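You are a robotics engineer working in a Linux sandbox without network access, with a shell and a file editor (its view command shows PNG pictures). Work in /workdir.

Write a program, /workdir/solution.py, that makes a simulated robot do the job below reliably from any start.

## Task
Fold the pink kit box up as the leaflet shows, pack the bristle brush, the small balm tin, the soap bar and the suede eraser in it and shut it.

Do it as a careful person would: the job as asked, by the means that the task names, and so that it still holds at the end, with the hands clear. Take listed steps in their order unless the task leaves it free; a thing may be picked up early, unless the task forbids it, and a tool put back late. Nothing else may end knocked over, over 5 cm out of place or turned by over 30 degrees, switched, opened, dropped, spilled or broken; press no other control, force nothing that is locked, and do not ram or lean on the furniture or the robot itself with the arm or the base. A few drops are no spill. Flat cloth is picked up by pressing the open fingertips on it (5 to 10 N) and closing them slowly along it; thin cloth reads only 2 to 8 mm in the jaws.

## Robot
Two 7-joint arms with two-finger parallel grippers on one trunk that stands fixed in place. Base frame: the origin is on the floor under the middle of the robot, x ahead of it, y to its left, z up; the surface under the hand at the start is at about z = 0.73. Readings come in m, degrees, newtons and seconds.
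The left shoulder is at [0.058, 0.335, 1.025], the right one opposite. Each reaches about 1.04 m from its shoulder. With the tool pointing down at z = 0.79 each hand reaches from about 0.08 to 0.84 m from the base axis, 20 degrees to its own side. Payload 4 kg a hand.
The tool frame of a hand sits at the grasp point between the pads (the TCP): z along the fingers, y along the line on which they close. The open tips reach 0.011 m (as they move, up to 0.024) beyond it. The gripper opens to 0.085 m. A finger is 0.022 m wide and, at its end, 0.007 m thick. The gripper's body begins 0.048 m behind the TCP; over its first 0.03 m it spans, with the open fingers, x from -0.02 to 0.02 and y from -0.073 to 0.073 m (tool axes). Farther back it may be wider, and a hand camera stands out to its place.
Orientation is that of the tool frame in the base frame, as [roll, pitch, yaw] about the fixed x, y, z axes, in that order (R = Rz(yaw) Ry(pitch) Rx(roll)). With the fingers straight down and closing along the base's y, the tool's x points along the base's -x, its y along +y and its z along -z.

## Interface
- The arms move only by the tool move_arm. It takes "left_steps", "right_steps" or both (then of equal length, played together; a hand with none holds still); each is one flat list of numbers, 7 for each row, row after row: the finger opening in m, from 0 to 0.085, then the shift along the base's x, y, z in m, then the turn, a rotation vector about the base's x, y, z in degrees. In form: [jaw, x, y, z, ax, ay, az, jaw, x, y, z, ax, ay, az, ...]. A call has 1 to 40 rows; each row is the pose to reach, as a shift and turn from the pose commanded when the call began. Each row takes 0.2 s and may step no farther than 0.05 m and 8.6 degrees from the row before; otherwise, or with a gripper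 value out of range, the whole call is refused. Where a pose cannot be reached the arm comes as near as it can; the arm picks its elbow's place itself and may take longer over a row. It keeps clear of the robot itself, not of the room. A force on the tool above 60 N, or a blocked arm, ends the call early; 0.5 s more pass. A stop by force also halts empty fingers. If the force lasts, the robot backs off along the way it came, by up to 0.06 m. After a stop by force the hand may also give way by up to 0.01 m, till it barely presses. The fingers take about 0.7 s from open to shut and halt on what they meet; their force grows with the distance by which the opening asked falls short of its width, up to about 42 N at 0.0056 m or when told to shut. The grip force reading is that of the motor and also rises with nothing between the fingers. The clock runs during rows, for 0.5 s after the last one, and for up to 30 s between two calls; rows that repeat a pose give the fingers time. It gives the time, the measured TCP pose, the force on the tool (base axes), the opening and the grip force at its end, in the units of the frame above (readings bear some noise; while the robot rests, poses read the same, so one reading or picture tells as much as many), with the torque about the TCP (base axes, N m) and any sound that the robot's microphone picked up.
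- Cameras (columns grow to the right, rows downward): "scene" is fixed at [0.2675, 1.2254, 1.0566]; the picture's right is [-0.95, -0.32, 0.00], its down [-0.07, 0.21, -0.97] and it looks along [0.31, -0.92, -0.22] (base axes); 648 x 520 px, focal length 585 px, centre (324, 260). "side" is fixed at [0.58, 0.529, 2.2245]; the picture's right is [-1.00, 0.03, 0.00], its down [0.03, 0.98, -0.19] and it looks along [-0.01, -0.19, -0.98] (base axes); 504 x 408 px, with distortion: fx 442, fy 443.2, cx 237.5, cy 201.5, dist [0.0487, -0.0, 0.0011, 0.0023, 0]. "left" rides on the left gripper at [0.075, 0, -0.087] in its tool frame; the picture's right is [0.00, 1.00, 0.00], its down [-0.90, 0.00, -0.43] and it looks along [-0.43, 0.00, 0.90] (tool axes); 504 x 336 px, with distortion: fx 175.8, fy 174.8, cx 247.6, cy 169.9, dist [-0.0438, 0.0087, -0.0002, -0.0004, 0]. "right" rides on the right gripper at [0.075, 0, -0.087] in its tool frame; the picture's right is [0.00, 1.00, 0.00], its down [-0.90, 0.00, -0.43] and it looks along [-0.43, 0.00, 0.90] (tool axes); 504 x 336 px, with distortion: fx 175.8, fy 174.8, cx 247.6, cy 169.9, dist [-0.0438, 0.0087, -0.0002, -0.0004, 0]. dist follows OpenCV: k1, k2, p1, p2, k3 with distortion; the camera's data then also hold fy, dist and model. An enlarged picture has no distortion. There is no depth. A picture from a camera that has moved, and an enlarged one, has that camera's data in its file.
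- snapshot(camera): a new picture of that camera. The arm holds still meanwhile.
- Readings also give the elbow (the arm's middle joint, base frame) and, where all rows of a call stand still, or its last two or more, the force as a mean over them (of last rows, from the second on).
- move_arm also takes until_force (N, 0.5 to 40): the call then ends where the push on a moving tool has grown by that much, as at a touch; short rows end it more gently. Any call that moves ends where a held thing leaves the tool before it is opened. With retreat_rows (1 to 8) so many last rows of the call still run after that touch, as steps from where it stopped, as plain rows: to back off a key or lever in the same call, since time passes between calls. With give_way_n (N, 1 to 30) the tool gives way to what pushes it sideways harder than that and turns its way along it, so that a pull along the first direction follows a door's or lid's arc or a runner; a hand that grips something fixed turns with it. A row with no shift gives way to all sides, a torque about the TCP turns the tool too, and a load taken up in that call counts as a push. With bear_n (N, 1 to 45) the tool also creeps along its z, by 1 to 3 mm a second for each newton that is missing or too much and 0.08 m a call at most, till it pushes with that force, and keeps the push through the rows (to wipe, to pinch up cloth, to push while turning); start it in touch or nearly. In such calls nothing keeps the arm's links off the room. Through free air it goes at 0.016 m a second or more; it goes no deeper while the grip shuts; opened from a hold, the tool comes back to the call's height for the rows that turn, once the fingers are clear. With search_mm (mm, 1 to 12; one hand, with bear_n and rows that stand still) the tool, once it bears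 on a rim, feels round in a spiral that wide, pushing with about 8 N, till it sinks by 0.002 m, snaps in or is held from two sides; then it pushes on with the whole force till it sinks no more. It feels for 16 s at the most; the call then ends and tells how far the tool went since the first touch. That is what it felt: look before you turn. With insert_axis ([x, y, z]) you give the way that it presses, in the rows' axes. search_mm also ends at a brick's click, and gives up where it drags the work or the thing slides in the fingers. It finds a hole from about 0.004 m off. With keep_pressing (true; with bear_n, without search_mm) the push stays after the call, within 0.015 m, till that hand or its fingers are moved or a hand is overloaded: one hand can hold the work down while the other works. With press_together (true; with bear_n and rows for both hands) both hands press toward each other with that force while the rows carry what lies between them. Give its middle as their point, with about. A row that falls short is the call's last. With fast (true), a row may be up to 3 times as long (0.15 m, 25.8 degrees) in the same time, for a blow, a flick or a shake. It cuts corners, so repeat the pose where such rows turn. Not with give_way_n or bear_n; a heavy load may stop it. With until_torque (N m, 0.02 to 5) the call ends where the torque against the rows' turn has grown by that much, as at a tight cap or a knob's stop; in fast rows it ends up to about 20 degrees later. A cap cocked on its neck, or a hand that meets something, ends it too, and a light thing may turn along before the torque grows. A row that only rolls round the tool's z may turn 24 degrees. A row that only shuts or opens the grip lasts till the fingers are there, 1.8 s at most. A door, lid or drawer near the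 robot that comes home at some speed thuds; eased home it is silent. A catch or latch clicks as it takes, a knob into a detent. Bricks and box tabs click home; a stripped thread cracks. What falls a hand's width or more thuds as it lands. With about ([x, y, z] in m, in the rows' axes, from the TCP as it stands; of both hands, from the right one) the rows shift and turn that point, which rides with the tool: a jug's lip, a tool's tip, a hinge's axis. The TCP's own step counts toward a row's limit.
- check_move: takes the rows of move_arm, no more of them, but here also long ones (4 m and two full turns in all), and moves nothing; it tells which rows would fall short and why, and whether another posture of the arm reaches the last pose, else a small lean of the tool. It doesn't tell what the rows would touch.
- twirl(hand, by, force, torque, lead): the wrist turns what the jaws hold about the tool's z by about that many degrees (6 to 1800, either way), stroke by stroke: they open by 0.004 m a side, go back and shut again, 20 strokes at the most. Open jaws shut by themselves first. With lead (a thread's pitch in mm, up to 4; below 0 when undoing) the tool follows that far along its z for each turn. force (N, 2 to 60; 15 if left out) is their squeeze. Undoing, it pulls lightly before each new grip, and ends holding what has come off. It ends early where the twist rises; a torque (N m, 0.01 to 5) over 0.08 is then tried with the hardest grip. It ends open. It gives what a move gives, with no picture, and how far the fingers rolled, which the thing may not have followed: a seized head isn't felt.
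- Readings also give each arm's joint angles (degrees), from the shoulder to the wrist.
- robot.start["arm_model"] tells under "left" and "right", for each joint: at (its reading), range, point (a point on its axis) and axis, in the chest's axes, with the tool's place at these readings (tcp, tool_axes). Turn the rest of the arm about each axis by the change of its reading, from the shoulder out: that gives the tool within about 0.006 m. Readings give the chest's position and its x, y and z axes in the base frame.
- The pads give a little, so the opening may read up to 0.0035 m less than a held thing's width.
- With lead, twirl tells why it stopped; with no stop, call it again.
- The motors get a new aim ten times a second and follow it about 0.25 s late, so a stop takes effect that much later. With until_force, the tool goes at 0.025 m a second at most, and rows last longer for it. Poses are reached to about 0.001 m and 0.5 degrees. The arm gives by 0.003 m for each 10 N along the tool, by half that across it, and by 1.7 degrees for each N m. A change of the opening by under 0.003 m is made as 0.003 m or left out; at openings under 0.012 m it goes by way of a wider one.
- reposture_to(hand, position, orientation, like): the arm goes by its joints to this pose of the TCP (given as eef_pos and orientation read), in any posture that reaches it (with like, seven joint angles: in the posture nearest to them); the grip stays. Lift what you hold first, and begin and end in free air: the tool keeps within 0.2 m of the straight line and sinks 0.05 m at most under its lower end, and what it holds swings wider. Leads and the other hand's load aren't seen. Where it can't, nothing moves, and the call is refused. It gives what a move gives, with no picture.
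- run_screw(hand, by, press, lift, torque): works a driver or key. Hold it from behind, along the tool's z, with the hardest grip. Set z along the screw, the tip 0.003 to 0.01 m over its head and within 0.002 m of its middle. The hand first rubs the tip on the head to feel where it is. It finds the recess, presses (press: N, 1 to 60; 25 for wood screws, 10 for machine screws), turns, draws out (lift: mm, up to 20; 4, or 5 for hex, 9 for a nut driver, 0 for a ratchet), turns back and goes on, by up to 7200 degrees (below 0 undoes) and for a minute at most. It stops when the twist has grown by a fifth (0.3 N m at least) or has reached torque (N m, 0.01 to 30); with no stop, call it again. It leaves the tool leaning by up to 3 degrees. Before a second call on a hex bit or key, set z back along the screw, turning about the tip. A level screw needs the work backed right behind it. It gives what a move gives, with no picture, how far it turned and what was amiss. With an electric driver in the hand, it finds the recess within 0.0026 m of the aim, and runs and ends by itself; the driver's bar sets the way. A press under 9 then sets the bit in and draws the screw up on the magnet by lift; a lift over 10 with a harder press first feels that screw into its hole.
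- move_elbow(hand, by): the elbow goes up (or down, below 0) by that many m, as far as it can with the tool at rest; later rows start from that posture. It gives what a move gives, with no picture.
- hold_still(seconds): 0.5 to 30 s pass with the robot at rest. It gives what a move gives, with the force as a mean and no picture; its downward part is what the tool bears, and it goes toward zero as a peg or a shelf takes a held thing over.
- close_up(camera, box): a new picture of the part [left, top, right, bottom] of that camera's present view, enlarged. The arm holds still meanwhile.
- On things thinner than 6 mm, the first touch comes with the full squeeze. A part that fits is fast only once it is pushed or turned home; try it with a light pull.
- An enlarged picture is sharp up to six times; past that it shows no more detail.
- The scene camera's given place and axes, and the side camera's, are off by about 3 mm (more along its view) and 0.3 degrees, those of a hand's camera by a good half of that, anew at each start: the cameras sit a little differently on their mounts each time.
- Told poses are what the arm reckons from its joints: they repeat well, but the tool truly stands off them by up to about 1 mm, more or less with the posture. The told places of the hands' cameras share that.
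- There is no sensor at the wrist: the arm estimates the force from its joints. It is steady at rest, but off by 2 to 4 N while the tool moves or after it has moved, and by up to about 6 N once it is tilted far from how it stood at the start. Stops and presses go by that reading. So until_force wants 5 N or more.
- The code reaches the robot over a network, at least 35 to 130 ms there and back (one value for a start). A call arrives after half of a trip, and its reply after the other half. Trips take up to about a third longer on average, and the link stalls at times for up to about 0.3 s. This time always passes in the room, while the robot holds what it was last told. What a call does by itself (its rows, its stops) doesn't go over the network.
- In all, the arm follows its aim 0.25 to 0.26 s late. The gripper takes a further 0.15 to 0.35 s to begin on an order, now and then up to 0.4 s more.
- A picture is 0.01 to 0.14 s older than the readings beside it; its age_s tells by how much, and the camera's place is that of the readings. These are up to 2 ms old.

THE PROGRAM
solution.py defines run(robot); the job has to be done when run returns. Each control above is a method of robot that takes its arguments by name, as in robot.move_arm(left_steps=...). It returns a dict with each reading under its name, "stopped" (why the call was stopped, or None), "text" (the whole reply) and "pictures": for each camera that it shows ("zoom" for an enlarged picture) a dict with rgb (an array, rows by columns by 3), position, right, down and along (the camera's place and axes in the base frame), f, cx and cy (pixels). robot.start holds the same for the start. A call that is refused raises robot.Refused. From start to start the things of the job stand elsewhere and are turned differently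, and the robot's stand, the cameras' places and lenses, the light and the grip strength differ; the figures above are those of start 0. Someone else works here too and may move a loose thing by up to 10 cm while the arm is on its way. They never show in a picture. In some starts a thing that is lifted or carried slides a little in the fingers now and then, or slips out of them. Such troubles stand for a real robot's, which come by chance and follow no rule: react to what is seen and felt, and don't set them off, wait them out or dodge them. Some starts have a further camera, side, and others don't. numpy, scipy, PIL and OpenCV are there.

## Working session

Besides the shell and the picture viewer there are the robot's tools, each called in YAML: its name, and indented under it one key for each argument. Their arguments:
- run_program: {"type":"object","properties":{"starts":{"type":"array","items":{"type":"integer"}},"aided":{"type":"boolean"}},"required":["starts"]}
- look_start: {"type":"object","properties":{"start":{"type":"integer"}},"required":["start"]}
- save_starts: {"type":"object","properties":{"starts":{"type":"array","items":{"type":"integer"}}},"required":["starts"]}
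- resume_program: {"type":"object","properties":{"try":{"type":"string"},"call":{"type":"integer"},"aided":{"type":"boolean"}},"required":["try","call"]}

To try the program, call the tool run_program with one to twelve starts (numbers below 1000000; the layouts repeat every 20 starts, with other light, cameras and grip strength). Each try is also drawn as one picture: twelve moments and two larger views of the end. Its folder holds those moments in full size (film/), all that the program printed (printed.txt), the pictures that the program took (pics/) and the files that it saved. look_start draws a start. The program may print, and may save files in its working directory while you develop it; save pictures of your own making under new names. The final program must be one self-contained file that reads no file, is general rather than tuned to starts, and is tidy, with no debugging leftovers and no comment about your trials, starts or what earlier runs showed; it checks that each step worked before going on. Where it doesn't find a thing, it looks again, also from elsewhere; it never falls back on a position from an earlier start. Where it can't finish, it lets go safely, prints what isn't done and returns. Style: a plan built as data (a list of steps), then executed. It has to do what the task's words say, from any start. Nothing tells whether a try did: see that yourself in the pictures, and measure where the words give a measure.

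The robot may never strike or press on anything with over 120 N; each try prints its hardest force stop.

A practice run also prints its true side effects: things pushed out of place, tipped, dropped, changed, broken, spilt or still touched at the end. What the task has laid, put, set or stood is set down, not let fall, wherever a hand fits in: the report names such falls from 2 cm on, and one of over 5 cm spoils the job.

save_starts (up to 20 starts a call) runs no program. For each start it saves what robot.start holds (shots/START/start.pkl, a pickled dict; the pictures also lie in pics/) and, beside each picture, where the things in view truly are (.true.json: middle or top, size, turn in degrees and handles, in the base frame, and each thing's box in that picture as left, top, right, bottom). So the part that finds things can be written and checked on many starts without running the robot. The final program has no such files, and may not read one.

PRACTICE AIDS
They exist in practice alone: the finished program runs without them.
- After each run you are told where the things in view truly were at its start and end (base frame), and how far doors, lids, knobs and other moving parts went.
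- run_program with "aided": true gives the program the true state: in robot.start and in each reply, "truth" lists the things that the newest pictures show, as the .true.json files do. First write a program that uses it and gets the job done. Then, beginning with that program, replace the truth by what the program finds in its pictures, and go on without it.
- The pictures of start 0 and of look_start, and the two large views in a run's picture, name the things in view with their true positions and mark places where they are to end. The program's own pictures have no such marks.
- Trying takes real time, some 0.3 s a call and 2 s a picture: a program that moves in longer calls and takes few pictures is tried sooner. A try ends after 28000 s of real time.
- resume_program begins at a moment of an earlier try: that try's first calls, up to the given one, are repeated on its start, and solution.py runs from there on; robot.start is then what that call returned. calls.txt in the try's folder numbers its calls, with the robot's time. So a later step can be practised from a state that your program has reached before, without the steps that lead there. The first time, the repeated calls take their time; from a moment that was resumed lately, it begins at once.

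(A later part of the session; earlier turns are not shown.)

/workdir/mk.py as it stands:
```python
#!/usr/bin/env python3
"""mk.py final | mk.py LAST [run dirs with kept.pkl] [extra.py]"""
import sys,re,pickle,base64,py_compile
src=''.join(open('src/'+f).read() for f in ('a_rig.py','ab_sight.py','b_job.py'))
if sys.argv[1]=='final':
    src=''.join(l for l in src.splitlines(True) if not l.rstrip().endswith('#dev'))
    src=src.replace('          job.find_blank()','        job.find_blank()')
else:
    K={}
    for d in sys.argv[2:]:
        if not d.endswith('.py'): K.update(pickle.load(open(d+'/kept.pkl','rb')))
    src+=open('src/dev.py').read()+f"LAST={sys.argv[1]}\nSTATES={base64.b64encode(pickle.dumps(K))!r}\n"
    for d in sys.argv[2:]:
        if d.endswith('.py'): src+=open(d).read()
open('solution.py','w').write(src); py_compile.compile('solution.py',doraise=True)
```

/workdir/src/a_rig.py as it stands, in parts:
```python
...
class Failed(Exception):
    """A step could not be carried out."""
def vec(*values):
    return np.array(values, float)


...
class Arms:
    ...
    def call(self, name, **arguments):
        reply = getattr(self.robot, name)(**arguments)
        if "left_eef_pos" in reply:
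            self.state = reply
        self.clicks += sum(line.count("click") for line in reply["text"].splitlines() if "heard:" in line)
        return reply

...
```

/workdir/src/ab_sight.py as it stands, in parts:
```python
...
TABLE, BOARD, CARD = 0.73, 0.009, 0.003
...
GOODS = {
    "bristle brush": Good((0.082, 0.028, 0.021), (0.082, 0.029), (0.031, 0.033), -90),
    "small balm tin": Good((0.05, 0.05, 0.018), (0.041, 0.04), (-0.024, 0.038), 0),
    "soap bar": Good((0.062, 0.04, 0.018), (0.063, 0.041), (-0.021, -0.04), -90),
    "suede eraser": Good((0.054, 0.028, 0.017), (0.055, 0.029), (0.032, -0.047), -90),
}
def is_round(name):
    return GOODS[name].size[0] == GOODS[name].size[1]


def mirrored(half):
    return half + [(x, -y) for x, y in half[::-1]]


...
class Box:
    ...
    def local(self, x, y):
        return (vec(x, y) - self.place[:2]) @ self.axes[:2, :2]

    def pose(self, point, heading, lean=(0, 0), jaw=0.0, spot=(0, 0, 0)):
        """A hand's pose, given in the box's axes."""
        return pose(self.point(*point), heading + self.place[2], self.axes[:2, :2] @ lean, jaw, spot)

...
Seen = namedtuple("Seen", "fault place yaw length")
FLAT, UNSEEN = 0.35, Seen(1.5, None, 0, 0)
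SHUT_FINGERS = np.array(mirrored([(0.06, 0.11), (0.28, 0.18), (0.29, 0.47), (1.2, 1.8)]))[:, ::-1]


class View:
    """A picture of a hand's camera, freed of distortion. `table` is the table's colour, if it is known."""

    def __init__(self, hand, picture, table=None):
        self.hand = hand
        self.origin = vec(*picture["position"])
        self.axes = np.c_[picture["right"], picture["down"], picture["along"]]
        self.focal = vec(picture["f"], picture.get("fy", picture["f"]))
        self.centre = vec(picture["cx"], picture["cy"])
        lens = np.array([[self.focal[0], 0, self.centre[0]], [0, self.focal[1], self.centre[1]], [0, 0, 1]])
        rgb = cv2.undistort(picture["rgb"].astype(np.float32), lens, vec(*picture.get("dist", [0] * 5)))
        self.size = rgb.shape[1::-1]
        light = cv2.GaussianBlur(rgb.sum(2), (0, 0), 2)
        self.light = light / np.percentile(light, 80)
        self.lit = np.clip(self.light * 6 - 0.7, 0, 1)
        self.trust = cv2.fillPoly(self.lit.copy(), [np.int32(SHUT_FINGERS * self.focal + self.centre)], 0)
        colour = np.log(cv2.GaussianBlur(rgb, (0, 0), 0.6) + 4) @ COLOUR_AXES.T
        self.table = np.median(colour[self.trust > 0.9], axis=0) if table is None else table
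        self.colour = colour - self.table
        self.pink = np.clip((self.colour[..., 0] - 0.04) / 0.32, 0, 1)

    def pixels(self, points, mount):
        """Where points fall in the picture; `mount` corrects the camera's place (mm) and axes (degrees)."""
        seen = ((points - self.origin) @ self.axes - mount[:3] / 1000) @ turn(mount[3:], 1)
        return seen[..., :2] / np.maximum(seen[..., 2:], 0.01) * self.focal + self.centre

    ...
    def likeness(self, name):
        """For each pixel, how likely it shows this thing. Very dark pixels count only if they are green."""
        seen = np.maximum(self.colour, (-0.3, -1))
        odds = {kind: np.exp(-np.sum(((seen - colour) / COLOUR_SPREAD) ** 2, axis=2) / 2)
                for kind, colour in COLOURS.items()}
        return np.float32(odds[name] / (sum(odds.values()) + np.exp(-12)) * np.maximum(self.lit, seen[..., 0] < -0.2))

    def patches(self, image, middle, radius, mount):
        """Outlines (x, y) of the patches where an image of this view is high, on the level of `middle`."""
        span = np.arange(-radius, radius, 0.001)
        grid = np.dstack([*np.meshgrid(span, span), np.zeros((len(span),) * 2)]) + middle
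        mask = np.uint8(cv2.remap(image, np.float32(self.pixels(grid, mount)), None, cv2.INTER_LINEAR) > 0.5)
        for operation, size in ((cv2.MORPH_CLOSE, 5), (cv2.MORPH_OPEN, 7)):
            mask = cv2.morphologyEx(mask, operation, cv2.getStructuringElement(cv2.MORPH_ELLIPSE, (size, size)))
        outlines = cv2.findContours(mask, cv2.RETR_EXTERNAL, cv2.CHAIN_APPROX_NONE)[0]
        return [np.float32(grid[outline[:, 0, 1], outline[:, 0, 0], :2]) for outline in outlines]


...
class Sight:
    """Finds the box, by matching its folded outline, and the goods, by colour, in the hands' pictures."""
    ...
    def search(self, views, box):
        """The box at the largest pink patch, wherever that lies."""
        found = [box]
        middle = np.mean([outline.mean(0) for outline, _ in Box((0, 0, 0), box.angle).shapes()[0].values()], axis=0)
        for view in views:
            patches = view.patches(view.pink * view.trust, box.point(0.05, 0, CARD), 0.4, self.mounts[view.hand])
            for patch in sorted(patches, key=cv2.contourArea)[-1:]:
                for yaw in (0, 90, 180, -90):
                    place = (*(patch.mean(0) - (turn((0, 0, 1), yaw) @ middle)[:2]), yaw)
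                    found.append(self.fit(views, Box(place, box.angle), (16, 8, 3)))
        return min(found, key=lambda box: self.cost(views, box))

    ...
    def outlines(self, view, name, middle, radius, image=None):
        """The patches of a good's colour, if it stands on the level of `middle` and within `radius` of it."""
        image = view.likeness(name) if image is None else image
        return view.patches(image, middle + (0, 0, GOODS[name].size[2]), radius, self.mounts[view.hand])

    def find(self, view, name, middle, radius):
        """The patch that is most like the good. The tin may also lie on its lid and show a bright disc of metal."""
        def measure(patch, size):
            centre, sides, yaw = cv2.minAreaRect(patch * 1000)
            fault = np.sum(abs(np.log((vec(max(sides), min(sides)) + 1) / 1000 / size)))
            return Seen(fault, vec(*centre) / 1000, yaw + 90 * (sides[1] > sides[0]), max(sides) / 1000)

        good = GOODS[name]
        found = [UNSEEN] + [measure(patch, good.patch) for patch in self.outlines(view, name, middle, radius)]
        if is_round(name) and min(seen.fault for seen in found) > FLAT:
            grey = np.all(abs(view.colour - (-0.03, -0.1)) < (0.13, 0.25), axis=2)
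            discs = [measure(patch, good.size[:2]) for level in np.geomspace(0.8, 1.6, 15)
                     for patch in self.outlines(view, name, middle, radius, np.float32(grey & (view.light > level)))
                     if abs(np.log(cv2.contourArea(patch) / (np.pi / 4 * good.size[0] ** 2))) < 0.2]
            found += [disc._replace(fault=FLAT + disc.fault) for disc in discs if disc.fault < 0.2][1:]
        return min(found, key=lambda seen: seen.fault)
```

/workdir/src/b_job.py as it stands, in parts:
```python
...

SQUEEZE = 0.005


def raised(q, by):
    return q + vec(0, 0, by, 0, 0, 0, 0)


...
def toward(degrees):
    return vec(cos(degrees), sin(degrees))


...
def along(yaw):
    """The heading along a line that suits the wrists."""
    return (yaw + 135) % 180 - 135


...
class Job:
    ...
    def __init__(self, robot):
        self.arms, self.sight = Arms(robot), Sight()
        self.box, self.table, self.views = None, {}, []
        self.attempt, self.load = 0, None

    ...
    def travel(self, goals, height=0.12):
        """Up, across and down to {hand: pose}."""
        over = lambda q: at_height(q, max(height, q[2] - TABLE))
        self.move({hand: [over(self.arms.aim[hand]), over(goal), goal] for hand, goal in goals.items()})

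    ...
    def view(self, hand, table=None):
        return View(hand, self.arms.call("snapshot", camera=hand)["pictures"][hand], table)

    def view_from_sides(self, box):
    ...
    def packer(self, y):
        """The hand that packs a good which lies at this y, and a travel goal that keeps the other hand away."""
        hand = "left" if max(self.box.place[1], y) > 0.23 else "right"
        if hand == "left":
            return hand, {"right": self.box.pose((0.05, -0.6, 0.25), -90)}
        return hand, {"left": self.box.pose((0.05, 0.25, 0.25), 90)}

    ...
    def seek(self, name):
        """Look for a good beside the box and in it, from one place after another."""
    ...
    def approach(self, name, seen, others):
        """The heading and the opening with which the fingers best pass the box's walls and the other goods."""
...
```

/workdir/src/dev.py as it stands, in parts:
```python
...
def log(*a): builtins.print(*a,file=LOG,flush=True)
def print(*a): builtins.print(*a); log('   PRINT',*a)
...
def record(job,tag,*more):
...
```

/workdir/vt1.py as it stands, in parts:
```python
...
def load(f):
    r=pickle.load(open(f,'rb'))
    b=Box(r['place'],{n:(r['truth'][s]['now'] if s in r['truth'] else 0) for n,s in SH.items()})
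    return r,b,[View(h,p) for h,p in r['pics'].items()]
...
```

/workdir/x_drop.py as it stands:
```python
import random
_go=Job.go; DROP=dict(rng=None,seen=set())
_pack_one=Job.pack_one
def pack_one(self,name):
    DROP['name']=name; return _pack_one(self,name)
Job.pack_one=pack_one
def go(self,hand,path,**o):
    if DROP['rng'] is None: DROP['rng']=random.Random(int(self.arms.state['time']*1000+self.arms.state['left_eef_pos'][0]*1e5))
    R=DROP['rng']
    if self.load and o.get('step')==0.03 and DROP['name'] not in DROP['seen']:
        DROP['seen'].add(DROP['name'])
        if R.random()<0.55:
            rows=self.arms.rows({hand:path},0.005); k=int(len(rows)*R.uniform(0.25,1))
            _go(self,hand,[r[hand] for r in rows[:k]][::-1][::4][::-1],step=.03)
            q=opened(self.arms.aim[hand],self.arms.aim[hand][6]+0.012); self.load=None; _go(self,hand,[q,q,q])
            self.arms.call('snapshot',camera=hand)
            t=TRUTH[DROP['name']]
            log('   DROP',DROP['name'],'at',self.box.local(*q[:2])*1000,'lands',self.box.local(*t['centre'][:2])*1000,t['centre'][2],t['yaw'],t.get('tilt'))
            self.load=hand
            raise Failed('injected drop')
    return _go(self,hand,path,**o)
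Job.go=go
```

```bash
cd /workdir && sed -n 330,640p src/b_job.py; cat src/dev.py
```

```text
            self.travel({"left": hook(-0.05, 0.022), "right": box.pose((-0.1, -0.22, 0.2), -90)})
            self.go("left", [hook(-0.068 - way, 0.022)], step=0.012)
            self.go("left", [hook(-0.055 - way, 0.022), hook(-0.055 - way, 0.08)])
            self.box = Box((*box.point(-way, 0, 0)[:2], box.place[2]), box.angle)

    def fold_wing(self, hand):
        """Crease the lid's wing, and push the back ear well in so that the wing will pass it."""
        s, box = SIGN[hand], self.box
        self.flip(hand, vec(0.21, s * 0.087), 90 * s, 0.041, self.side_holder(hand, 0.2, 0.035), 98)
        sweep = [box.pose((0.0735 + 0.044 * cos(a) + 0.011 * sin(a), s * (HALF_Y - 0.044 * sin(a) + 0.0125 * cos(a)),
                           0.028), 90 * s) for a in np.linspace(50, 178, 9)]
        self.travel({hand: sweep[0]}, 0.09)
        self.go(hand, sweep + sweep[-1:])
        self.go(hand, sweep[-2:1:-1] + [raised(sweep[1], 0.05)])
        self.let_go(OTHER[hand])

    def fold_flap(self):
        self.flip("left", vec(0.27, 0), 0, 0.0405, self.holder(0.16, -0.01, -90, (-10, -25)), 186)
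        self.let_go("right")

    def behind_lid(self, wall, lid=0, reach=0.124):
        """The pose of the shut left hand that holds the back wall and the lid at these angles."""
        if lid == 0:
            x = HALF_X + np.interp(wall, (20, 50), (0.191, 0.194)) * cos(wall) + CARD / 2 * sin(wall)
            z = 0.194 * sin(wall) - 0.02
        else:
            x, z = HALF_X - reach * sin(lid) + CARD / 2 * cos(lid), 0.05 + reach * cos(lid) + CARD / 2 * sin(lid)
        return self.box.pose((x, 0, z), 0, spot=(-0.011, 0, 0))

    def raise_back(self):
        """Lift the lid by its flap, get behind it and push the back wall upright, to crease it."""
        box, hold = self.box, self.holder(-0.025, -0.01, -90, (-10, -25))

        def flap(a, jaw, up=0.015):
            return box.pose((HALF_X + 0.194 * cos(a) - up * sin(a), 0, CARD / 2 + 0.194 * sin(a) + up * cos(a)),
                            -90, (-a, 0), jaw)

        rest = box.angle["back wall"]
        self.travel({"left": flap(rest, 0.03, 0.055), "right": raised(hold, 0.008)}, 0.1)
        self.press("right", hold, 20)
        self.go("left", [flap(rest, 0.03), flap(rest, 0), flap(rest, 0)])
        show(self, f'pinch w={self.arms.width("left")}', 'both')  #dev
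        self.go("left", [flap(a, 0) for a in np.linspace(rest, 48, 7)[1:]])
        self.go("left", [flap(a, 0) for a in (40, 32, 24, 18)] + [flap(18, 0.03)] * 2 + [flap(18, 0.03, 0.06)])
        show(self, 'released', 'both')  #dev
        self.travel({"left": self.behind_lid(8) + np.r_[box.axes[:, 0] * 0.014, 0, 0, 0, 0]}, 0.14)
        self.go("left", [self.behind_lid(a) for a in (8, 15, 22, 30, 40, 50, 60, 70, 80, 90)]
                + [self.behind_lid(90, a) for a in (8, 16)], step=0.025)
        show(self, 'over', 'left')  #dev
        self.go("left", [self.behind_lid(90, 8)] + [self.behind_lid(a) for a in (85, 70, 55, 40, 30)])
        self.let_go("right")

    # ---- packing

    def unpacked(self, names):
        """Those of these goods that the last look did not show lying in their places in the box."""
        def in_place(name):
            found = [self.sight.find(view, name, self.box.point(0, 0, CARD), 0.1) for view in self.views]
            log(name, [(round(f.fault, 2), round(f.length * 1000), ((self.box.local(*f.place) - GOODS[name].spot) * 1000).round()) for f in found if f is not UNSEEN])  #dev
            return any(lies(name, seen) and np.all(abs(self.box.local(*seen.place) - GOODS[name].spot) < 0.012)
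                       for seen in found)

        return [name for name in names if not in_place(name)]

    def packer(self, y):
        """The hand that packs a good which lies at this y, and a travel goal that keeps the other hand away."""
        hand = "left" if max(self.box.place[1], y) > 0.23 else "right"
        if hand == "left":
            return hand, {"right": self.box.pose((0.05, -0.6, 0.25), -90)}
        return hand, {"left": self.box.pose((0.05, 0.25, 0.25), 90)}

    def floor(self, place):
        """The highest point that a good at this place may stand on."""
        return vec(*place, TABLE + (CARD if np.all(abs(self.box.local(*place)) < (HALF_X, HALF_Y)) else BOARD))

    def seek(self, name):
        """Look for a good beside the box and in it, from one place after another."""
        best = UNSEEN
        for x, y, heading in ((0.03, -0.25, -90), (-0.02, -0.04, -90), (0.03, -0.35, -90), (0.02, -0.29, -30),
                              (-0.06, -0.2, -120), (0, -0.1, -20), (0, 0.12, -90), (0, 0.28, -90)):
            q = self.box.pose((x, y, 0.15), heading)
            hand, away = self.packer(q[1])
            self.travel({hand: q, **away}, 0.16)
            seen = self.sight.find(self.view(hand, self.table[hand]), name, vec(*q[:2], TABLE + BOARD), 0.22)
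            record(self, 'seek', name, seen)  #dev
            best = min(best, seen, key=lambda seen: seen.fault)
            if best.fault < FLAT:
                break
        if best is UNSEEN:
            raise Failed(f"the {name} is nowhere to be seen")
        return best

    def follow(self, name, seen):
        """Hover over a good till it is seen to stay under the hand. Also returns the other goods' outlines."""
        hand, away = self.packer(seen.place[1])
        for _ in range(4):
            heading, floor = 0 if is_round(name) else along(seen.yaw), self.floor(seen.place)
            for back, height in ((0, 0.1), (0.075, 0.1)):  # a highlight may hide its colour from one place
                spot = floor + (*(-back * toward(heading)), height)
                self.travel({hand: pose(spot, heading, jaw=0.085), **away}, 0.1)
                view = self.view(hand, self.table[hand])
                seen = self.sight.find(view, name, floor, 0.14)
                record(self, 'hover', name, seen)  #dev
                if seen.fault < FLAT:
                    break
            if seen is UNSEEN:
                break
            if np.linalg.norm(seen.place - floor[:2]) < 0.008:
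                others = [patch for other in GOODS if other != name
                          for patch in self.sight.outlines(view, other, floor, 0.16)]
                return hand, seen, np.concatenate([np.empty((0, 2)), *others])
        raise Failed(f"the {name} is no longer where it was seen")

    def approach(self, name, seen, others):
        """The heading and the opening with which the fingers best pass the box's walls and the other goods."""
        width = GOODS[name].size[1]
        walls = np.array([self.box.point(x, y, 0)[:2] for x, y in WALLS])

        def room(heading):
            jaw = width + (0.024, 0.012, 0.008)[self.attempt % 3]
            for points, half_width, thickness in ((others, 0.013, 0.009), (walls, 0.021, 0.02)):
                ahead, aside = abs((points - seen.place) @ turn((0, 0, 1), heading)[:2, :2]).T
                jaw = np.min(2 * (aside[ahead < half_width] - thickness), initial=jaw)
            return jaw

        if is_round(name):
            headings = [self.box.place[2] - a for a in (0, 30, -30, 60, 90, 120)]
        else:
            headings = [along(seen.yaw + a) for a in ((0, 90) if seen.length < 1.5 * width else (0,))]
        heading = max(headings, key=room)
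        log('   approach', name, [(round(h), round(room(h) * 1000)) for h in headings])  #dev
        return heading, max(room(heading), width + 0.008)

    def grip(self, hand, name, seen, heading, jaw):
        """Feel down to what the good stands on and close the fingers on it, whichever way up it lies."""
        arms, floor = self.arms, self.floor(seen.place)
        self.go(hand, [pose(floor + (0, 0, z), heading, jaw=jaw) for z in (0.1, 0.065 if seen.fault < FLAT else 0.1)])
        self.go(hand, [pose(vec(*seen.place, TABLE - 0.003), heading, jaw=jaw)], step=0.005, until_force=6)
        height = arms.measured(hand)[2] - TABLE - tip_reach(jaw)
        show(self, f'touch {height*1000:.1f}', hand)  #dev
        if height > (BOARD + 0.005 if lies(name, seen) else 0.035):
            raise Failed(f"a finger met something at the {name}")
        for width in GOODS[name].size[1:]:
            q = pose(vec(*seen.place, TABLE + height + 0.003), heading, jaw=width)
            self.go(hand, [q] + [opened(q, width - SQUEEZE)] * 3)
            show(self, f'grip {name} w={arms.width(hand)*1000:.1f} g={arms.state[hand+"_grip_force"]}', hand)  #dev
            if arms.holds(hand):
                break
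        if not arms.holds(hand) or abs(arms.width(hand) - width) > 0.005:
            raise Failed(f"the {name} is not in the fingers")
        self.load = hand

    def carry(self, hand, spot, heading, others, height):
        """Take what the hand holds to a spot and set it down. Where the way is free, it stays low up to the wall."""
        box, q = self.box, self.arms.aim[hand]
        width, start = q[6] + SQUEEZE, box.local(*q[:2])
        over = lambda x, y, z: opened(box.pose((x, y, z), heading, jaw=width), q[6])
        path, lane = [at_height(q, height + tip_reach(width))], -0.16 - 0.02 * abs(cos(heading))
        if start[1] < lane:
            corners = [start, (start[0], lane), (spot[0], lane)]
            track = [box.point(x, y, 0)[:2] for x, y in np.linspace(corners[:2], corners[1:], 20).reshape(-1, 2)]
            low = 0.019 if cdist(track, others).min(initial=1) > 0.046 else 0.046
            log('   carry', low, round(cdist(track, others).min(initial=1) * 1000))  #dev
            path = [at_height(q, low + tip_reach(width)), over(*corners[1], low), over(*corners[2], low),
                    over(*corners[2], height)]
        self.go(hand, path + [over(*spot, height)], step=0.045)
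        self.go(hand, [over(*spot, 0.002)], step=0.005, until_force=6)
        show(self, 'down', hand)  #dev
        self.load, q = None, opened(self.arms.aim[hand], width + 0.009)
        self.go(hand, [q, q, q, at_height(q, 0.12)])

    def pack_one(self, name):
        hand, seen, others = self.follow(name, self.seek(name))
        self.grip(hand, name, seen, *self.approach(name, seen, others))
        if lies(name, seen):
            return self.carry(hand, GOODS[name].spot, GOODS[name].heading, others, 0.07)
        self.carry(hand, (0.02, -0.16), 0, others, 0.085)
        self.travel({hand: self.box.pose((0.07, -0.16, 0.042), 0)}, 0.1)
        self.go(hand, [self.box.pose((0.01, -0.16, 0.042), 0)], step=0.012)
        raise Failed("it stood on end, too tall for the box, and has been laid down")

    def pack(self, *names):
        """Pack those of these goods that are not in place. One that slips is taken up again, wherever it fell."""
        for name in self.unpacked(names):
            try:
                self.pack_one(name)
            except Failed as reason:
                print(f"pack the {name}: {reason}")
                self.back_off()
                self.look({})
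                self.pack_one(name)

    # ---- shutting

    def straddle(self, hand, lid, depth, lift=0.0):
        """One fingertip lies on the lid, the other beside its wing, `depth` inside the wing's upright place."""
        s, jaw, slope = SIGN[hand], 0.066, 90 - lid
        ahead = np.interp(lid, (41, 62), (0.08, 0.094))
        x, z = HALF_X - ahead, 0.05 + (ahead * sin(slope) + CARD / 2) / cos(slope)
        return self.box.pose((x + 0.011, s * (0.0885 - depth), z - jaw * sin(35) + lift), 0, (0, 35 * s), jaw,
                             (0, -s * jaw / 2, 0))

    def shoehorn(self, x, z):
        lean = (-23, -np.clip(100 * (self.box.place[1] - 0.13), 0, 14))
        return self.box.pose((x, -0.04, z), 180, lean, spot=(-0.011, 0, 0))

    def hold_front(self):
        """Lay the right fingers on the front wall: they hold the tray and lead the lid's flap in like a shoehorn."""
        self.travel({"right": self.shoehorn(-0.095, 0.067)})
        self.go("right", [self.shoehorn(-0.059, 0.067)], step=0.02)
        self.press("right", self.shoehorn(-0.059, 0.061), 15)
        show(self, 'guide', 'right')  #dev

    def lower_lid(self):
        """Swing the lid over; both hands then squeeze its wings in and lower them between the sides."""
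        box = self.box
        self.hold_front()
        self.travel({"left": self.behind_lid(28) + vec(0.008, 0, 0, 0, 0, 0, 0)}, 0.22)
        self.go("left", [self.behind_lid(a) for a in (32, 40, 50, 60, 70, 80, 90)]
                + [self.behind_lid(90, a) for a in (10, 20, 30, 38, 44, 41)], step=0.025)
        show(self, 'up', 'both')  #dev
        self.let_go("right")
        self.go("right", [box.pose((-0.1, -0.16, 0.1), 90, (-10, -25)), self.straddle("right", 41, -0.075, 0.01),
                          self.straddle("right", 41, -0.035, 0.006), self.straddle("right", 41, -0.035)])
        self.go("left", [raised(self.arms.aim["left"], 0.02), self.straddle("left", 41, -0.035, 0.04),
                         self.straddle("left", 41, -0.035)])
        for stage in ((41, 0), (41, 0.006), (48, 0.006), (54, 0.006), (54, -0.015), (54, -0.015, 0.04)):
            self.move({hand: [self.straddle(hand, *stage)] for hand in HANDS}, step=0.01)
            show(self, f'straddle {stage}', 'both')  #dev

    def shut_lid(self):
        """Push the lid down, its flap sliding along the right fingers into the box, and press it home."""
        on_lid = lambda a: self.behind_lid(90, a, 0.095)
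        self.hold_front()
        self.travel({"left": on_lid(55)}, 0.16)
        for a in (64, 69, 74, 79):
            if self.go("left", [on_lid(a)], step=0.015, until_force=15):
                break
            show(self, f'lid {a}', 'both')  #dev
        self.go("right", [self.shoehorn(-0.085, 0.07), self.box.pose((-0.11, -0.1, 0.1), 180, (-5, -15))])
        for a in (84, 88, 92, 95):
            if self.go("left", [on_lid(a)], step=0.015, until_force=15):
                break
        show(self, f'lid {a}', 'left')  #dev
        self.let_go("left", 0.1)


# ---------------------------------------------------------------- the plan

# Afterwards the card has to rest at `folds`, {panel: (least, usual, most angle)}, and `goods` have to lie in the box.
Step = namedtuple("Step", "what action arguments folds goods", defaults=((), {}, ()))
LEANING, SQUARE, EAR, WING = (48, 70, 100), (80, 89, 100), (80, 90, 112), (33, 46, 75)
SHUT = {"back wall": (84, 90, 100), "lid": (86, 92, 105), "flap": (65, 91, 125)}

PLAN = [
    *[Step(f"raise the {hand} side", Job.raise_side, (hand,), {f"{hand} side": LEANING}) for hand in HANDS[::-1]],
    *[Step(f"fold the {hand} ears in", Job.fold_ears, (hand,),
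           {f"{hand} front ear": EAR, f"{hand} back ear": EAR, f"{hand} side": LEANING}) for hand in HANDS[::-1]],
    Step("lift the front wall", Job.lift_front, (), {"front wall": (20, 35, 95), "inner wall": (-5, 22, 70)}),
    Step("roll the front wall over the ears and lock it", Job.lock_front, (),
         {"front wall": SQUARE, "wall top": (65, 90, 115), "inner wall": (65, 90, 115),
          "left side": SQUARE, "right side": SQUARE}),
    Step("draw the tray within reach", Job.draw_near),
    *[Step(f"crease the lid's {hand} wing", Job.fold_wing, (hand,), {f"{hand} wing": WING, f"{hand} back ear": EAR})
      for hand in HANDS[::-1]],
    Step("crease the lid's flap", Job.fold_flap, (), {"flap": (78, 91, 115)}),
    Step("raise the back wall", Job.raise_back, (), {"back wall": (26, 35, 60)}),
    *[Step(f"pack the {name}", Job.pack, [*GOODS][:count], {}, [*GOODS][:count]) for count, name in enumerate(GOODS, 1)],
    Step("lower the lid with its wings inside", Job.lower_lid, (),
         {"back wall": (72, 85, 100), "lid": (50, 64, 100), "left wing": (60, 87, 120), "right wing": (60, 87, 120)}),
    Step("shut the lid with its flap tucked in", Job.shut_lid, (), SHUT),
    Step("press the front wall home", Job.press_home, (), {"front wall": SQUARE, **SHUT}),
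]
ATTEMPTS = 4


def carry_out(job, step):
    """Do a step and look at the outcome; do it again till the outcome is right."""
    for job.attempt in range(ATTEMPTS):
        try:
            step.action(job, *step.arguments)
        except Failed as reason:
            print(f"{step.what}: {reason}")
            job.back_off()
        job.look({name: usual for name, (_, usual, _) in step.folds.items()})
        record(job, step.action.__name__, *step.arguments[-1:])  #dev
        amiss = [f"the {name} stands at {job.box.angle[name]:.0f} degrees"
                 for name, (least, _, most) in step.folds.items() if not least <= job.box.angle[name] <= most]
        amiss += [f"the {name} is not in its place" for name in job.unpacked(step.goods)]
        if not amiss:
            return
        print(f"{step.what}: {', '.join(amiss)}")
    raise Failed(", ".join(amiss))


def run(robot):
    job, left = Job(robot), list(PLAN)
    try:
        left = begin(job, left)  #dev
        if job.box is None:  #dev
          job.find_blank()
        record(job, 'flat'); keep(job, left)  #dev
        while left:
            carry_out(job, left[0])
            left.pop(0)
            if keep(job, left): return  #dev
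        print("The box is folded, packed and shut.")
    except (Failed, robot.Refused) as reason:
        job.back_off()
        print(f"Stopped: {reason}. Not done: {'; '.join(step.what for step in left)}.")

# ---------------------------------------------------------------- development helpers
import time, pickle, base64, builtins
np.set_printoptions(precision=1, suppress=True, linewidth=200)
SHORT={'left side':'sL','right side':'sR','left front ear':'feL','right front ear':'feR','left back ear':'beL','right back ear':'beR','front wall':'fw','wall top':'top','inner wall':'in','back wall':'bw','lid':'lid','left wing':'wL','right wing':'wR','flap':'flap'}
TRUTH={}
LOG=open('log.txt','w')
def log(*a): builtins.print(*a,file=LOG,flush=True)
def print(*a): builtins.print(*a); log('   PRINT',*a)
_call=Arms.call
NCALL=[0]; PICS={}; JM={h:(999,0,0) for h in HANDS}
def note(r):
    if r.get('truth'): TRUTH['fresh']=set()
    for t in r.get('truth') or []:
        n=t['name'].replace('pink kit box ','').replace('lid wing','wing').replace('lid flap','flap'); n=SHORT.get(n,n); TRUTH[n]=t; TRUTH['fresh'].add(n)
def call(self,name,**a):
    r=_call(self,name,**a); old=TRUTH.get('fresh',set()); note(r); NCALL[0]+=1
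    for h in HANDS:
        j=self.state[h+'_joint angles']; JM[h]=(min(JM[h][0],j[5]),max(JM[h][1],abs(j[6])),max(JM[h][2],abs(j[4])))
    if name=='snapshot':
        PICS[a['camera']]=r['pictures'][a['camera']]
        if TRUTH: TRUTH['fresh']|=old
    if r.get('stopped') and 'as much as was asked' not in r['stopped']: log('   STOP',NCALL[0],r['stopped'].replace('stopped in ','')[:90])
    for l in r['text'].split('\n'):
        if name=='move_arm' and l.strip() and not re.match(r'time|left_|right_|chest|left joints|right joints|stopped in|truth',l): log('   NOTE',NCALL[0],l.replace('approached as far as the arm can','')[:160])
    return r
Arms.call=call
def show(job,tag,hand=None,quiet=False):
    a=job.arms; o=f"[{NCALL[0]}] {tag}: "
    if TRUTH and not quiet:
        b=TRUTH['pink kit box']; hide=('feL','feR','sL','sR','fw','in') if TRUTH.get('fw',{}).get('now',0)>85 and TRUTH.get('wR',{}).get('now',0)>20 else [k for k in ('feL','feR','beL','beR') if 83<TRUTH.get(k,{}).get('now',0)<94]
        o+=' '.join(f"{k}{'' if k in TRUTH['fresh'] else '?'}={TRUTH[k]['now']:.0f}" for k in SHORT.values() if k in TRUTH and abs(TRUTH[k]['now'])>1.4 and k not in hide)
        o+=f" box {b['centre'][0]*1000:.0f},{b['centre'][1]*1000:.0f},{b['yaw']+90:.0f}"+(f" tilt {b['tilt']}" if b['tilt'] else '')
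    for h in ([hand] if hand in HANDS else HANDS if hand else []):
        o+=f" |{h[0]} z{(a.measured(h)[2]-TABLE-tip_reach(a.width(h)))*1000:.0f} e"+','.join(f"{v:.0f}" for v in (a.measured(h)-a.aim[h])[:3]*1000)+' F'+','.join(f"{v:.0f}" for v in a.force(h))
    if tag in ('guide',): o+=' J '+' '.join(h[0]+','.join(f"{a.state[h+'_joint angles'][k]:.0f}" for k in (2,4,5,6)) for h in HANDS)
    log(o)
def true_place():
    b=TRUTH['pink kit box']; F=TRUTH['fresh']; P=[(0,0)]; Q=[b['centre'][:2]]
    flat=lambda *ks: all(k in TRUTH and abs(TRUTH[k]['now'])<2.5 for k in ks)
    for k,p,ok in (('sL',(0,.0915),1),('sR',(0,-.0915),1),('fw',(-.0765,0),1),('bw',(.0765,0),1),('lid',(.126,0),flat('bw')),('flap',(.27,0),flat('bw','lid'))):
        if ok and k in F: P.append(p); Q.append(TRUTH[k]['pivot'][:2])
    for k in ('lid','flap'):
        if k in F and 'bw' in F and 'lid' in F and not flat('bw'):
            w,l=TRUTH['bw']['now'],TRUTH['lid']['now']
            P.append((.0765+.0495*cos(w)+(.144*cos(w+l) if k=='flap' else 0),0)); Q.append(TRUTH[k]['pivot'][:2])
    P,Q=np.array(P),np.array(Q); p,q=P-P.mean(0),Q-Q.mean(0)
    S=(p*p).sum(); y0=b['yaw']+90
    yaw=np.degrees(np.arctan2((p[:,0]*q[:,1]-p[:,1]*q[:,0]).sum(),(p*q).sum())) if S>0.004 else y0
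    w=S/(np.degrees(.0003)**2); yaw=(yaw*w+y0/.09)/(w+1/.09)
    return np.r_[Q.mean(0)-turn((0,0,1),yaw)[:2,:2]@P.mean(0),yaw]
NREC=[0]; LASTANG={}
def record(job,tag,*more):
    NREC[0]+=1; b=job.box; aided='pink kit box' in TRUTH
    pickle.dump(dict(pics=dict(PICS),truth=dict(TRUTH),place=true_place() if aided else b.place,est=(b.place,b.angle),mounts=job.sight.mounts,table=job.table,more=[tuple(m) if isinstance(m,Seen) else m for m in more]),open(f'rec_{NREC[0]:02d}_{tag}.pkl','wb')); PICS.clear()
    if tag in ('seek','hover'):
        n,p=more; o='none' if p is UNSEEN else f'{p.place*1000} yaw {p.yaw:.0f} len {p.length*1000:.0f} f{p.fault:.2f}'
        if p is not UNSEEN and n in TRUTH: o+=f" err {(p.place-TRUTH[n]['centre'][:2])*1000} {(p.yaw-TRUTH[n]['yaw']+90)%180-90:.0f}"
        return log(f'[{NCALL[0]}] {tag} {n}',o)
    o=f"[{NCALL[0]}] == {tag} {' '.join(more)} t={job.arms.state['time']:.0f} {b.place*(1000,1000,1)} m{job.sight.share[0]:.2f} "
    o+=' '.join(f"{SHORT[k]}={v:.0f}"+(f"/{TRUTH[SHORT[k]]['now']:.0f}" if SHORT[k] in TRUTH else '') for k,v in b.angle.items() if v!=LASTANG.get(k,0)); LASTANG.update(b.angle)
    if aided: o+=f" err {(b.place-true_place())*(1000,1000,1)}"
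    o+=' J '+' '.join(h[0]+','.join(f'{v:.0f}' for v in JM[h]) for h in HANDS); JM.update({h:(999,0,0) for h in HANDS})
    log(o)
KEPT={}
def keep(job,left):
    KEPT[(round(job.arms.state['time'],1),round(job.arms.state['left_eef_pos'][1],2))]=dict(call=NCALL[0],left=len(left),place=job.box.place,angle=job.box.angle,mounts=job.sight.mounts,table=job.table,aim=dict(job.arms.aim))
    pickle.dump(KEPT,open('kept.pkl','wb'))
    return len(PLAN)-len(left)>=LAST
_init=Arms.__init__
def init(self,robot):
    robot.start.setdefault('arm_model',{'left':{'axis':[[0,0,-1]]*7},'right':{'axis':[[0,0,1]]*7}}); note(robot.start); _init(self,robot)
Arms.__init__=init
def begin(job,left):
    st=job.arms.state
    if st['time']<0.1: return left
    K=pickle.loads(base64.b64decode(STATES))
    k=K[min(K,key=lambda k:abs(k[0]-st['time'])+50*abs(k[1]-st['left_eef_pos'][1]))]
    job.box=Box(k['place'],k['angle']); job.sight.mounts=k['mounts']; job.table=k['table']; LASTANG.update(k['angle'])
    exact=min(abs(k_[0]-st['time']) for k_ in K if K[k_] is k)<0.5; left=left[len(left)-k['left']:]
    job.arms.aim=k['aim'] if exact else {h:np.r_[job.arms.measured(h,k['aim'][h][3])[:6],k['aim'][h][6]] for h in HANDS}
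    job.look({} if exact else {n:u for n,(_,u,_) in left[0].folds.items()}); return left
```

```bash
cd /workdir && cat vt10.py; echo ------; cat vt11.py; echo ------; cat lg.sh; ls runs | tail -15; ls v | tail -30
```

```text
# loose finder on recorded seek/hover views
import pickle,glob,sys,numpy as np,cv2,collections
from multiprocessing import Pool
exec(open('src/a_rig.py').read()); exec(open('src/ab_sight.py').read())
np.set_printoptions(precision=0,suppress=True)
def one(f):
    r=pickle.load(open(f,'rb')); name=r['more'][0]
    h,p=list(r['pics'].items())[-1]; v=View(h,p,r['table'][h]); S=Sight(); S.mounts=r['mounts']
    tool=v.origin+v.axes[:,2]*0.0-0.075*(-v.axes[:,1]*0.9-v.axes[:,2]*0.43)
    out=[]
    for n in GOODS:
        if n not in r['truth']: continue
        s=S.find(v,n,vec(*tool[:2],TABLE+BOARD),0.22); t=r['truth'][n]
        e=None if s is UNSEEN else np.linalg.norm(s.place-t['centre'][:2])*1000
        out.append((f.split('/')[1],f.split('_')[-2],n,n==name,round(s.fault,2),round(s.length*1000),e,t.get('tilt',0)))
    return out
if __name__=='__main__':
    fs=[f for pat in sys.argv[1:] for f in glob.glob(f'runs/{pat}/rec_*_seek.pkl')]
    R=[x for o in Pool(8).map(one,fs) for x in o]; pickle.dump(R,open('v/vt10.pkl','wb'))
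    C=collections.defaultdict(list)
    for run,k,n,own,fault,l,e,tilt in R:
        kind='unseen' if e is None else ('strict' if fault<FLAT else 'loose')+(' near' if e<45 else ' FAR')
        C[n,'odd' if tilt>30 else 'flat',kind].append(fault)
    for k in sorted(C): print(k,len(C[k]),np.round(np.percentile(C[k],[0,50,100])*100))
------
import pickle,glob,sys,numpy as np,cv2
exec(open('src/a_rig.py').read()); exec(open('src/ab_sight.py').read())
R=pickle.load(open('v/vt10.pkl','rb')); T=[]; done=set()
for run,k,n,own,fault,l,e,tilt in sorted([x for x in R if x[6] is not None and x[6]>45],key=lambda x:x[4]):
    if (run,n) in done or len(T)>=15: continue
    done.add((run,n))
    r=pickle.load(open(f'runs/{run}/rec_{k}_seek.pkl','rb')); h,p=list(r['pics'].items())[-1]; v=View(h,p,r['table'][h]); S=Sight(); S.mounts=r['mounts']
    tool=v.origin-0.075*(-v.axes[:,1]*0.9-v.axes[:,2]*0.43)
    s=S.find(v,n,vec(*tool[:2],TABLE+BOARD),0.22); c=v.pixels(vec(*s.place,TABLE+.027),S.mounts[h])
    im=p['rgb'].copy(); cv2.circle(im,(int(c[0]),int(c[1])),14,(0,255,0),2); im=cv2.resize(im,(252,168),interpolation=cv2.INTER_AREA)
    cv2.putText(im,f'{run[-3:]} {n[-6:]} {fault}',(3,160),0,.5,(255,255,255),1); T.append(im)
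while len(T)%5: T.append(T[0]*0)
cv2.imwrite('v/odd.png',np.vstack([np.hstack(T[i:i+5]) for i in range(0,len(T),5)])[...,::-1])
for k in (25,29):
    r=pickle.load(open(f'runs/074_start131/rec_{k}_seek.pkl','rb')); h,p=list(r['pics'].items())[-1]; v=View(h,p,r['table'][h]); S=Sight(); S.mounts=r['mounts']
    m=vec(*r['truth']['small balm tin']['centre'][:2],TABLE+BOARD)
    grey=np.all(abs(v.colour-(-0.03,-0.1))<(0.13,0.25),axis=2)
    print([(round(level,2),np.round(cv2.minAreaRect(q*1000)[1]).tolist(),round(cv2.contourArea(q)*1e6)) for level in np.geomspace(.8,1.6,15) for q in S.outlines(v,'small balm tin',m,.05,np.float32(grey&(v.light>level)))][-9:])
------
#!/bin/bash
# usage: lg.sh run start [grep pattern]
d=$(ls -d runs/*$1_start$2 | tail -1); echo "== $d"; grep -E "${3:-.}" $d/log.txt | cut -c1-${4:-150}
070_start135
070_start138
071_start123
072_start123
073_start120
074_start126
074_start127
074_start129
074_start130
074_start131
074_start132
074_start134
074_start136
074_start137
074_start139
a.png
ab_sight_074.py
all_left.png
all_right.png
all_scene.png
all_side.png
b.png
b_job_074.py
b_job_before_order.py
b_job_order_experiment.py
h1.png
m.png
m1.png
odd.png
rect.png
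rect_raw.png
vt10.pkl
```

```bash
cd /workdir && python3 - <<'E'
import re
p='src/ab_sight.py'; s=open(p).read()
s=s.replace('''SHUT_FINGERS = np.array(mirrored([(0.06, 0.11), (0.28, 0.18), (0.29, 0.47), (1.2, 1.8)]))[:, ::-1]
''','''# What the gripper hides from its own camera, as (down, right) over the focal length
SHUT_FINGERS = mirrored([(0.06, 0.11), (0.28, 0.18), (0.29, 0.47), (1.2, 1.8)])
OPEN_FINGERS = mirrored([(0.58, 0.25), (0.08, 0.27), (0.08, 0.52), (0.38, 0.78), (0.66, 1.6), (1.8, 1.8)])
''')
s=s.replace('def __init__(self, hand, picture, table=None):','def __init__(self, hand, picture, table=None, fingers=SHUT_FINGERS):')
s=s.replace('''        self.trust = cv2.fillPoly(self.lit.copy(), [np.int32(SHUT_FINGERS * self.focal + self.centre)], 0)
''','''        self.free = cv2.fillPoly(np.ones_like(light), [np.int32(np.fliplr(fingers) * self.focal + self.centre)], 0)
        self.trust = self.lit * self.free
''')
s=s.replace('''        return np.float32(odds[name] / (sum(odds.values()) + np.exp(-12)) * np.maximum(self.lit, seen[..., 0] < -0.2))
''','''        return odds[name] / (sum(odds.values()) + np.exp(-12)) * np.maximum(self.lit, seen[..., 0] < -0.2)
''')
s=s.replace('''        mask = np.uint8(cv2.remap(image, np.float32(self.pixels(grid, mount)), None, cv2.INTER_LINEAR) > 0.5)
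''','''        spots = np.float32(self.pixels(grid, mount))
        mask = np.uint8(cv2.remap(np.float32(image * self.free), spots, None, cv2.INTER_LINEAR) > 0.5)
''')
s=s.replace("view.patches(view.pink * view.trust,","view.patches(view.pink * view.lit,")
old=s[s.index('    def find(self, view'):]
new='''    def find(self, view, name, middle, radius):
        """The patch that is most like the good. The tin may also lie on its lid and show a bright disc of metal."""
        def measure(patch):
            centre, sides, yaw = cv2.minAreaRect(patch * 1000)
            fault = np.sum(abs(np.log((vec(max(sides), min(sides)) + 1) / 1000 / GOODS[name].patch)))
            return Seen(fault, vec(*centre) / 1000, yaw + 90 * (sides[1] > sides[0]), max(sides) / 1000)

        found = [UNSEEN, *map(measure, self.outlines(view, name, middle, radius))]
        if is_round(name) and min(seen.fault for seen in found) > FLAT:
            grey = np.all(abs(view.colour - (-0.03, -0.1)) < (0.13, 0.25), axis=2)
            discs = [measure(patch) for level in np.geomspace(0.8, 1.6, 15)
                     for patch in self.outlines(view, name, middle, radius, grey & (view.light > level))
                     if cv2.contourArea(patch) > 0.8 * np.pi * cv2.minEnclosingCircle(patch)[1] ** 2]
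            found += [disc._replace(fault=FLAT + disc.fault) for disc in discs if disc.fault < 0.3]
        return min(found, key=lambda seen: seen.fault)
'''
s=s.replace(old,new)
open(p,'w').write(s)

p='src/b_job.py'; s=open(p).read()
s=s.replace('''        return View(hand, self.arms.call("snapshot", camera=hand)["pictures"][hand], table)
''','''        fingers = OPEN_FINGERS if self.arms.aim[hand][6] > 0.04 else SHUT_FINGERS
        return View(hand, self.arms.call("snapshot", camera=hand)["pictures"][hand], table, fingers)
''')
old=s[s.index('    def seek(self, name):'):s.index('    def approach(self')]
new='''    def sightings(self, name):
        """Look for a good beside the box and in it, from one place after another. Doubtful sightings come last."""
        doubtful = []
        for x, y, heading in LOOKOUTS:
            q = self.box.pose((x, y, 0.15), heading)
            hand, away = self.packer(q[1])
            self.travel({hand: q, **away}, 0.16)
            seen = self.sight.find(self.view(hand, self.table[hand]), name, vec(*q[:2], TABLE + BOARD), 0.22)
            record(self, 'seek', name, seen)  #dev
            if seen.fault < FLAT:
                yield seen
            elif seen is not UNSEEN and np.all(abs(self.box.local(*seen.place) - NEARBY[0]) < NEARBY[1]):
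                doubtful.append(seen)
        yield from sorted(doubtful, key=lambda seen: seen.fault)

    def follow(self, name, seen):
        """Hover over a good till it is seen to stay under the hand.

        Returns the hand, the sighting and the outlines of the other goods, or None if the good is not there.
        """
        hand, away = self.packer(seen.place[1])
        for _ in range(4):
            heading, floor = 0 if is_round(name) else along(seen.yaw), self.floor(seen.place)
            for back in (0, 0.075):  # a highlight may hide its colour from one place
                spot = floor + (*(-back * toward(heading)), 0.1)
                self.travel({hand: pose(spot, heading, jaw=0.085), **away}, 0.1)
                view = self.view(hand, self.table[hand])
                seen = self.sight.find(view, name, floor, 0.14)
                record(self, 'hover', name, seen)  #dev
                if seen.fault < FLAT:
                    break
            if seen is UNSEEN or np.linalg.norm(seen.place - floor[:2]) > (0.14 if seen.fault < FLAT else 0.06):
                return None
            if np.linalg.norm(seen.place - floor[:2]) < 0.008:
                others = [patch for other in GOODS if other != name
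                          for patch in self.sight.outlines(view, other, floor, 0.16)]
                return hand, seen, np.concatenate([np.empty((0, 2)), *others])
        return None

'''
s=s.replace(old,new)
s=s.replace('''        hand, seen, others = self.follow(name, self.seek(name))
''','''        found = next(filter(None, (self.follow(name, seen) for seen in self.sightings(name))), None)
        if not found:
            raise Failed(f"the {name} is nowhere to be seen")
        hand, seen, others = found
''')
s=s.replace('''SQUEEZE = 0.005
''','''SQUEEZE = 0.005
# Where the goods are looked for: the hand's x, y and heading, and the middle and half size of the area, by the box
LOOKOUTS = ((0.03, -0.25, -90), (-0.02, -0.04, -90), (0.03, -0.35, -90), (0.02, -0.29, -30), (-0.06, -0.2, -120),
            (0, -0.1, -20), (0, 0.12, -90), (0, 0.28, -90))
NEARBY = (0.03, -0.1), (0.22, 0.42)
''')
open(p,'w').write(s)
E
sed -i "s/o.get('step')==0.03/o.get('step')==0.045/" x_drop.py
python3 vt10.py '074_*' '070_*' 2>&1 | tail -30
```

```text
('bristle brush', 'flat', 'loose FAR') 9 [ 56. 111. 130.]
('bristle brush', 'flat', 'loose near') 15 [ 35. 102. 140.]
('bristle brush', 'flat', 'strict near') 59 [ 0.  6. 32.]
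('bristle brush', 'flat', 'unseen') 201 [150. 150. 150.]
('bristle brush', 'odd', 'loose FAR') 2 [100. 114. 127.]
('bristle brush', 'odd', 'loose near') 38 [ 41. 103. 145.]
('bristle brush', 'odd', 'unseen') 85 [150. 150. 150.]
('small balm tin', 'flat', 'loose FAR') 11 [ 41. 102. 108.]
('small balm tin', 'flat', 'loose near') 5 [35. 54. 76.]
('small balm tin', 'flat', 'strict near') 73 [ 0.  4. 33.]
('small balm tin', 'flat', 'unseen') 215 [150. 150. 150.]
('small balm tin', 'odd', 'loose near') 1 [39. 39. 39.]
('small balm tin', 'odd', 'unseen') 104 [150. 150. 150.]
('soap bar', 'flat', 'loose FAR') 9 [ 37. 113. 144.]
('soap bar', 'flat', 'loose near') 51 [ 35.  66. 143.]
('soap bar', 'flat', 'strict FAR') 3 [22. 22. 30.]
('soap bar', 'flat', 'strict near') 143 [ 2. 15. 34.]
('soap bar', 'flat', 'unseen') 201 [150. 150. 150.]
('soap bar', 'odd', 'strict near') 1 [5. 5. 5.]
('soap bar', 'odd', 'unseen') 1 [150. 150. 150.]
('suede eraser', 'flat', 'loose FAR') 49 [ 53.  92. 143.]
('suede eraser', 'flat', 'loose near') 10 [38. 55. 77.]
('suede eraser', 'flat', 'strict FAR') 2 [ 9. 15. 21.]
('suede eraser', 'flat', 'strict near') 158 [ 1. 10. 32.]
('suede eraser', 'flat', 'unseen') 142 [150. 150. 150.]
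('suede eraser', 'odd', 'loose near') 14 [38. 50. 64.]
('suede eraser', 'odd', 'strict near') 1 [30. 30. 30.]
('suede eraser', 'odd', 'unseen') 33 [150. 150. 150.]
```

```bash
cd /workdir && cat > vt12.py <<'E'
import pickle,glob,sys,numpy as np,cv2
exec(open('src/a_rig.py').read()); exec(open('src/ab_sight.py').read())
T=[]
for f in sorted(glob.glob('runs/074_*/rec_*_seek.pkl')):
    r=pickle.load(open(f,'rb')); n='small balm tin'
    if r['more'][0]!=n or r['truth'][n].get('tilt',0)<30: continue
    h,p=list(r['pics'].items())[-1]; v=View(h,p,r['table'][h]); S=Sight(); S.mounts=r['mounts']; t=r['truth'][n]
    c=v.pixels(vec(*t['centre']),S.mounts[h])
    if not (40<c[0]<460 and 30<c[1]<300) or not v.free[int(c[1]),int(c[0])]: continue
    key=(f.split('/')[1],round(c[0]/10),round(c[1]/10))
    if key in [k for k,_ in T]: continue
    s=S.find(v,n,vec(*t['centre'][:2],TABLE+BOARD),0.06)
    im=cv2.resize(cv2.getRectSubPix(p['rgb'],(80,60),(float(c[0]),float(c[1]))),(240,180),interpolation=cv2.INTER_CUBIC)
    cv2.putText(im,f"{f.split('/')[1][-3:]} t{t['tilt']} f{s.fault:.2f}",(3,170),0,.5,(255,255,0),1); T.append((key,im))
T=[i for _,i in T][:15]
while len(T)%5: T.append(T[0]*0)
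cv2.imwrite('v/odd.png',np.vstack([np.hstack(T[i:i+5]) for i in range(0,len(T),5)])[...,::-1])
E
python3 vt12.py
```

```text
(no output)
```

View /workdir/v/odd.png

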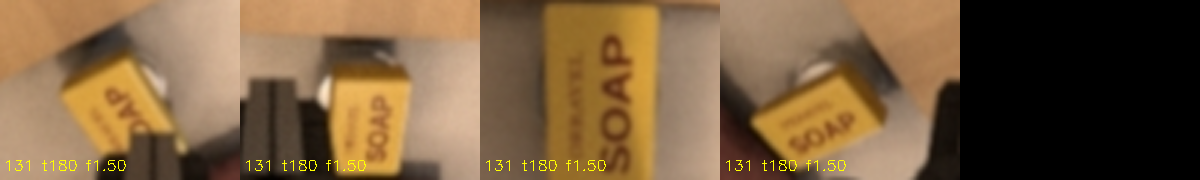

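```bash
cd /workdir && cat > vt13.py <<'E'
import pickle,glob,sys,numpy as np,cv2
exec(open('src/a_rig.py').read()); exec(open('src/ab_sight.py').read())
for k in range(22,34):
  try: r=pickle.load(open(f'runs/074_start131/rec_{k}_seek.pkl','rb'))
  except: continue
  h,p=list(r['pics'].items())[-1]; v=View(h,p,r['table'][h]); S=Sight(); S.mounts=r['mounts']; t=r['truth']['small balm tin']
  m=vec(*t['centre'][:2],TABLE+BOARD); c=v.pixels(m,S.mounts[h])
  s=S.find(v,'small balm tin',m,.06)
  print(k,r['more'][0],t['tilt'],c.round(),round(s.fault,2),None if s is UNSEEN else ((s.place-m[:2])*1000).round(),round(s.length*1000))
E
python3 vt13.py; ./mk.py 99 x_drop.py && echo built
```

```text
22 bristle brush 0 [  354. -2426.] 1.5 None 0
23 small balm tin 0 [281. 145.] 0.02 [1. 1.] 39
25 small balm tin 180 [277. 191.] 1.5 None 0
26 small balm tin 180 [248.  38.] 1.5 None 0
27 small balm tin 180 [273. 235.] 1.5 None 0
28 small balm tin 180 [196. 198.] 0.41 [ 4. -6.] 42
29 small balm tin 180 [237. 172.] 1.5 None 0
30 small balm tin 180 [ 274. -219.] 1.5 None 0
31 small balm tin 180 [ 300. -973.] 1.5 None 0
32 soap bar 180 [278. 191.] 1.5 None 0
built
```

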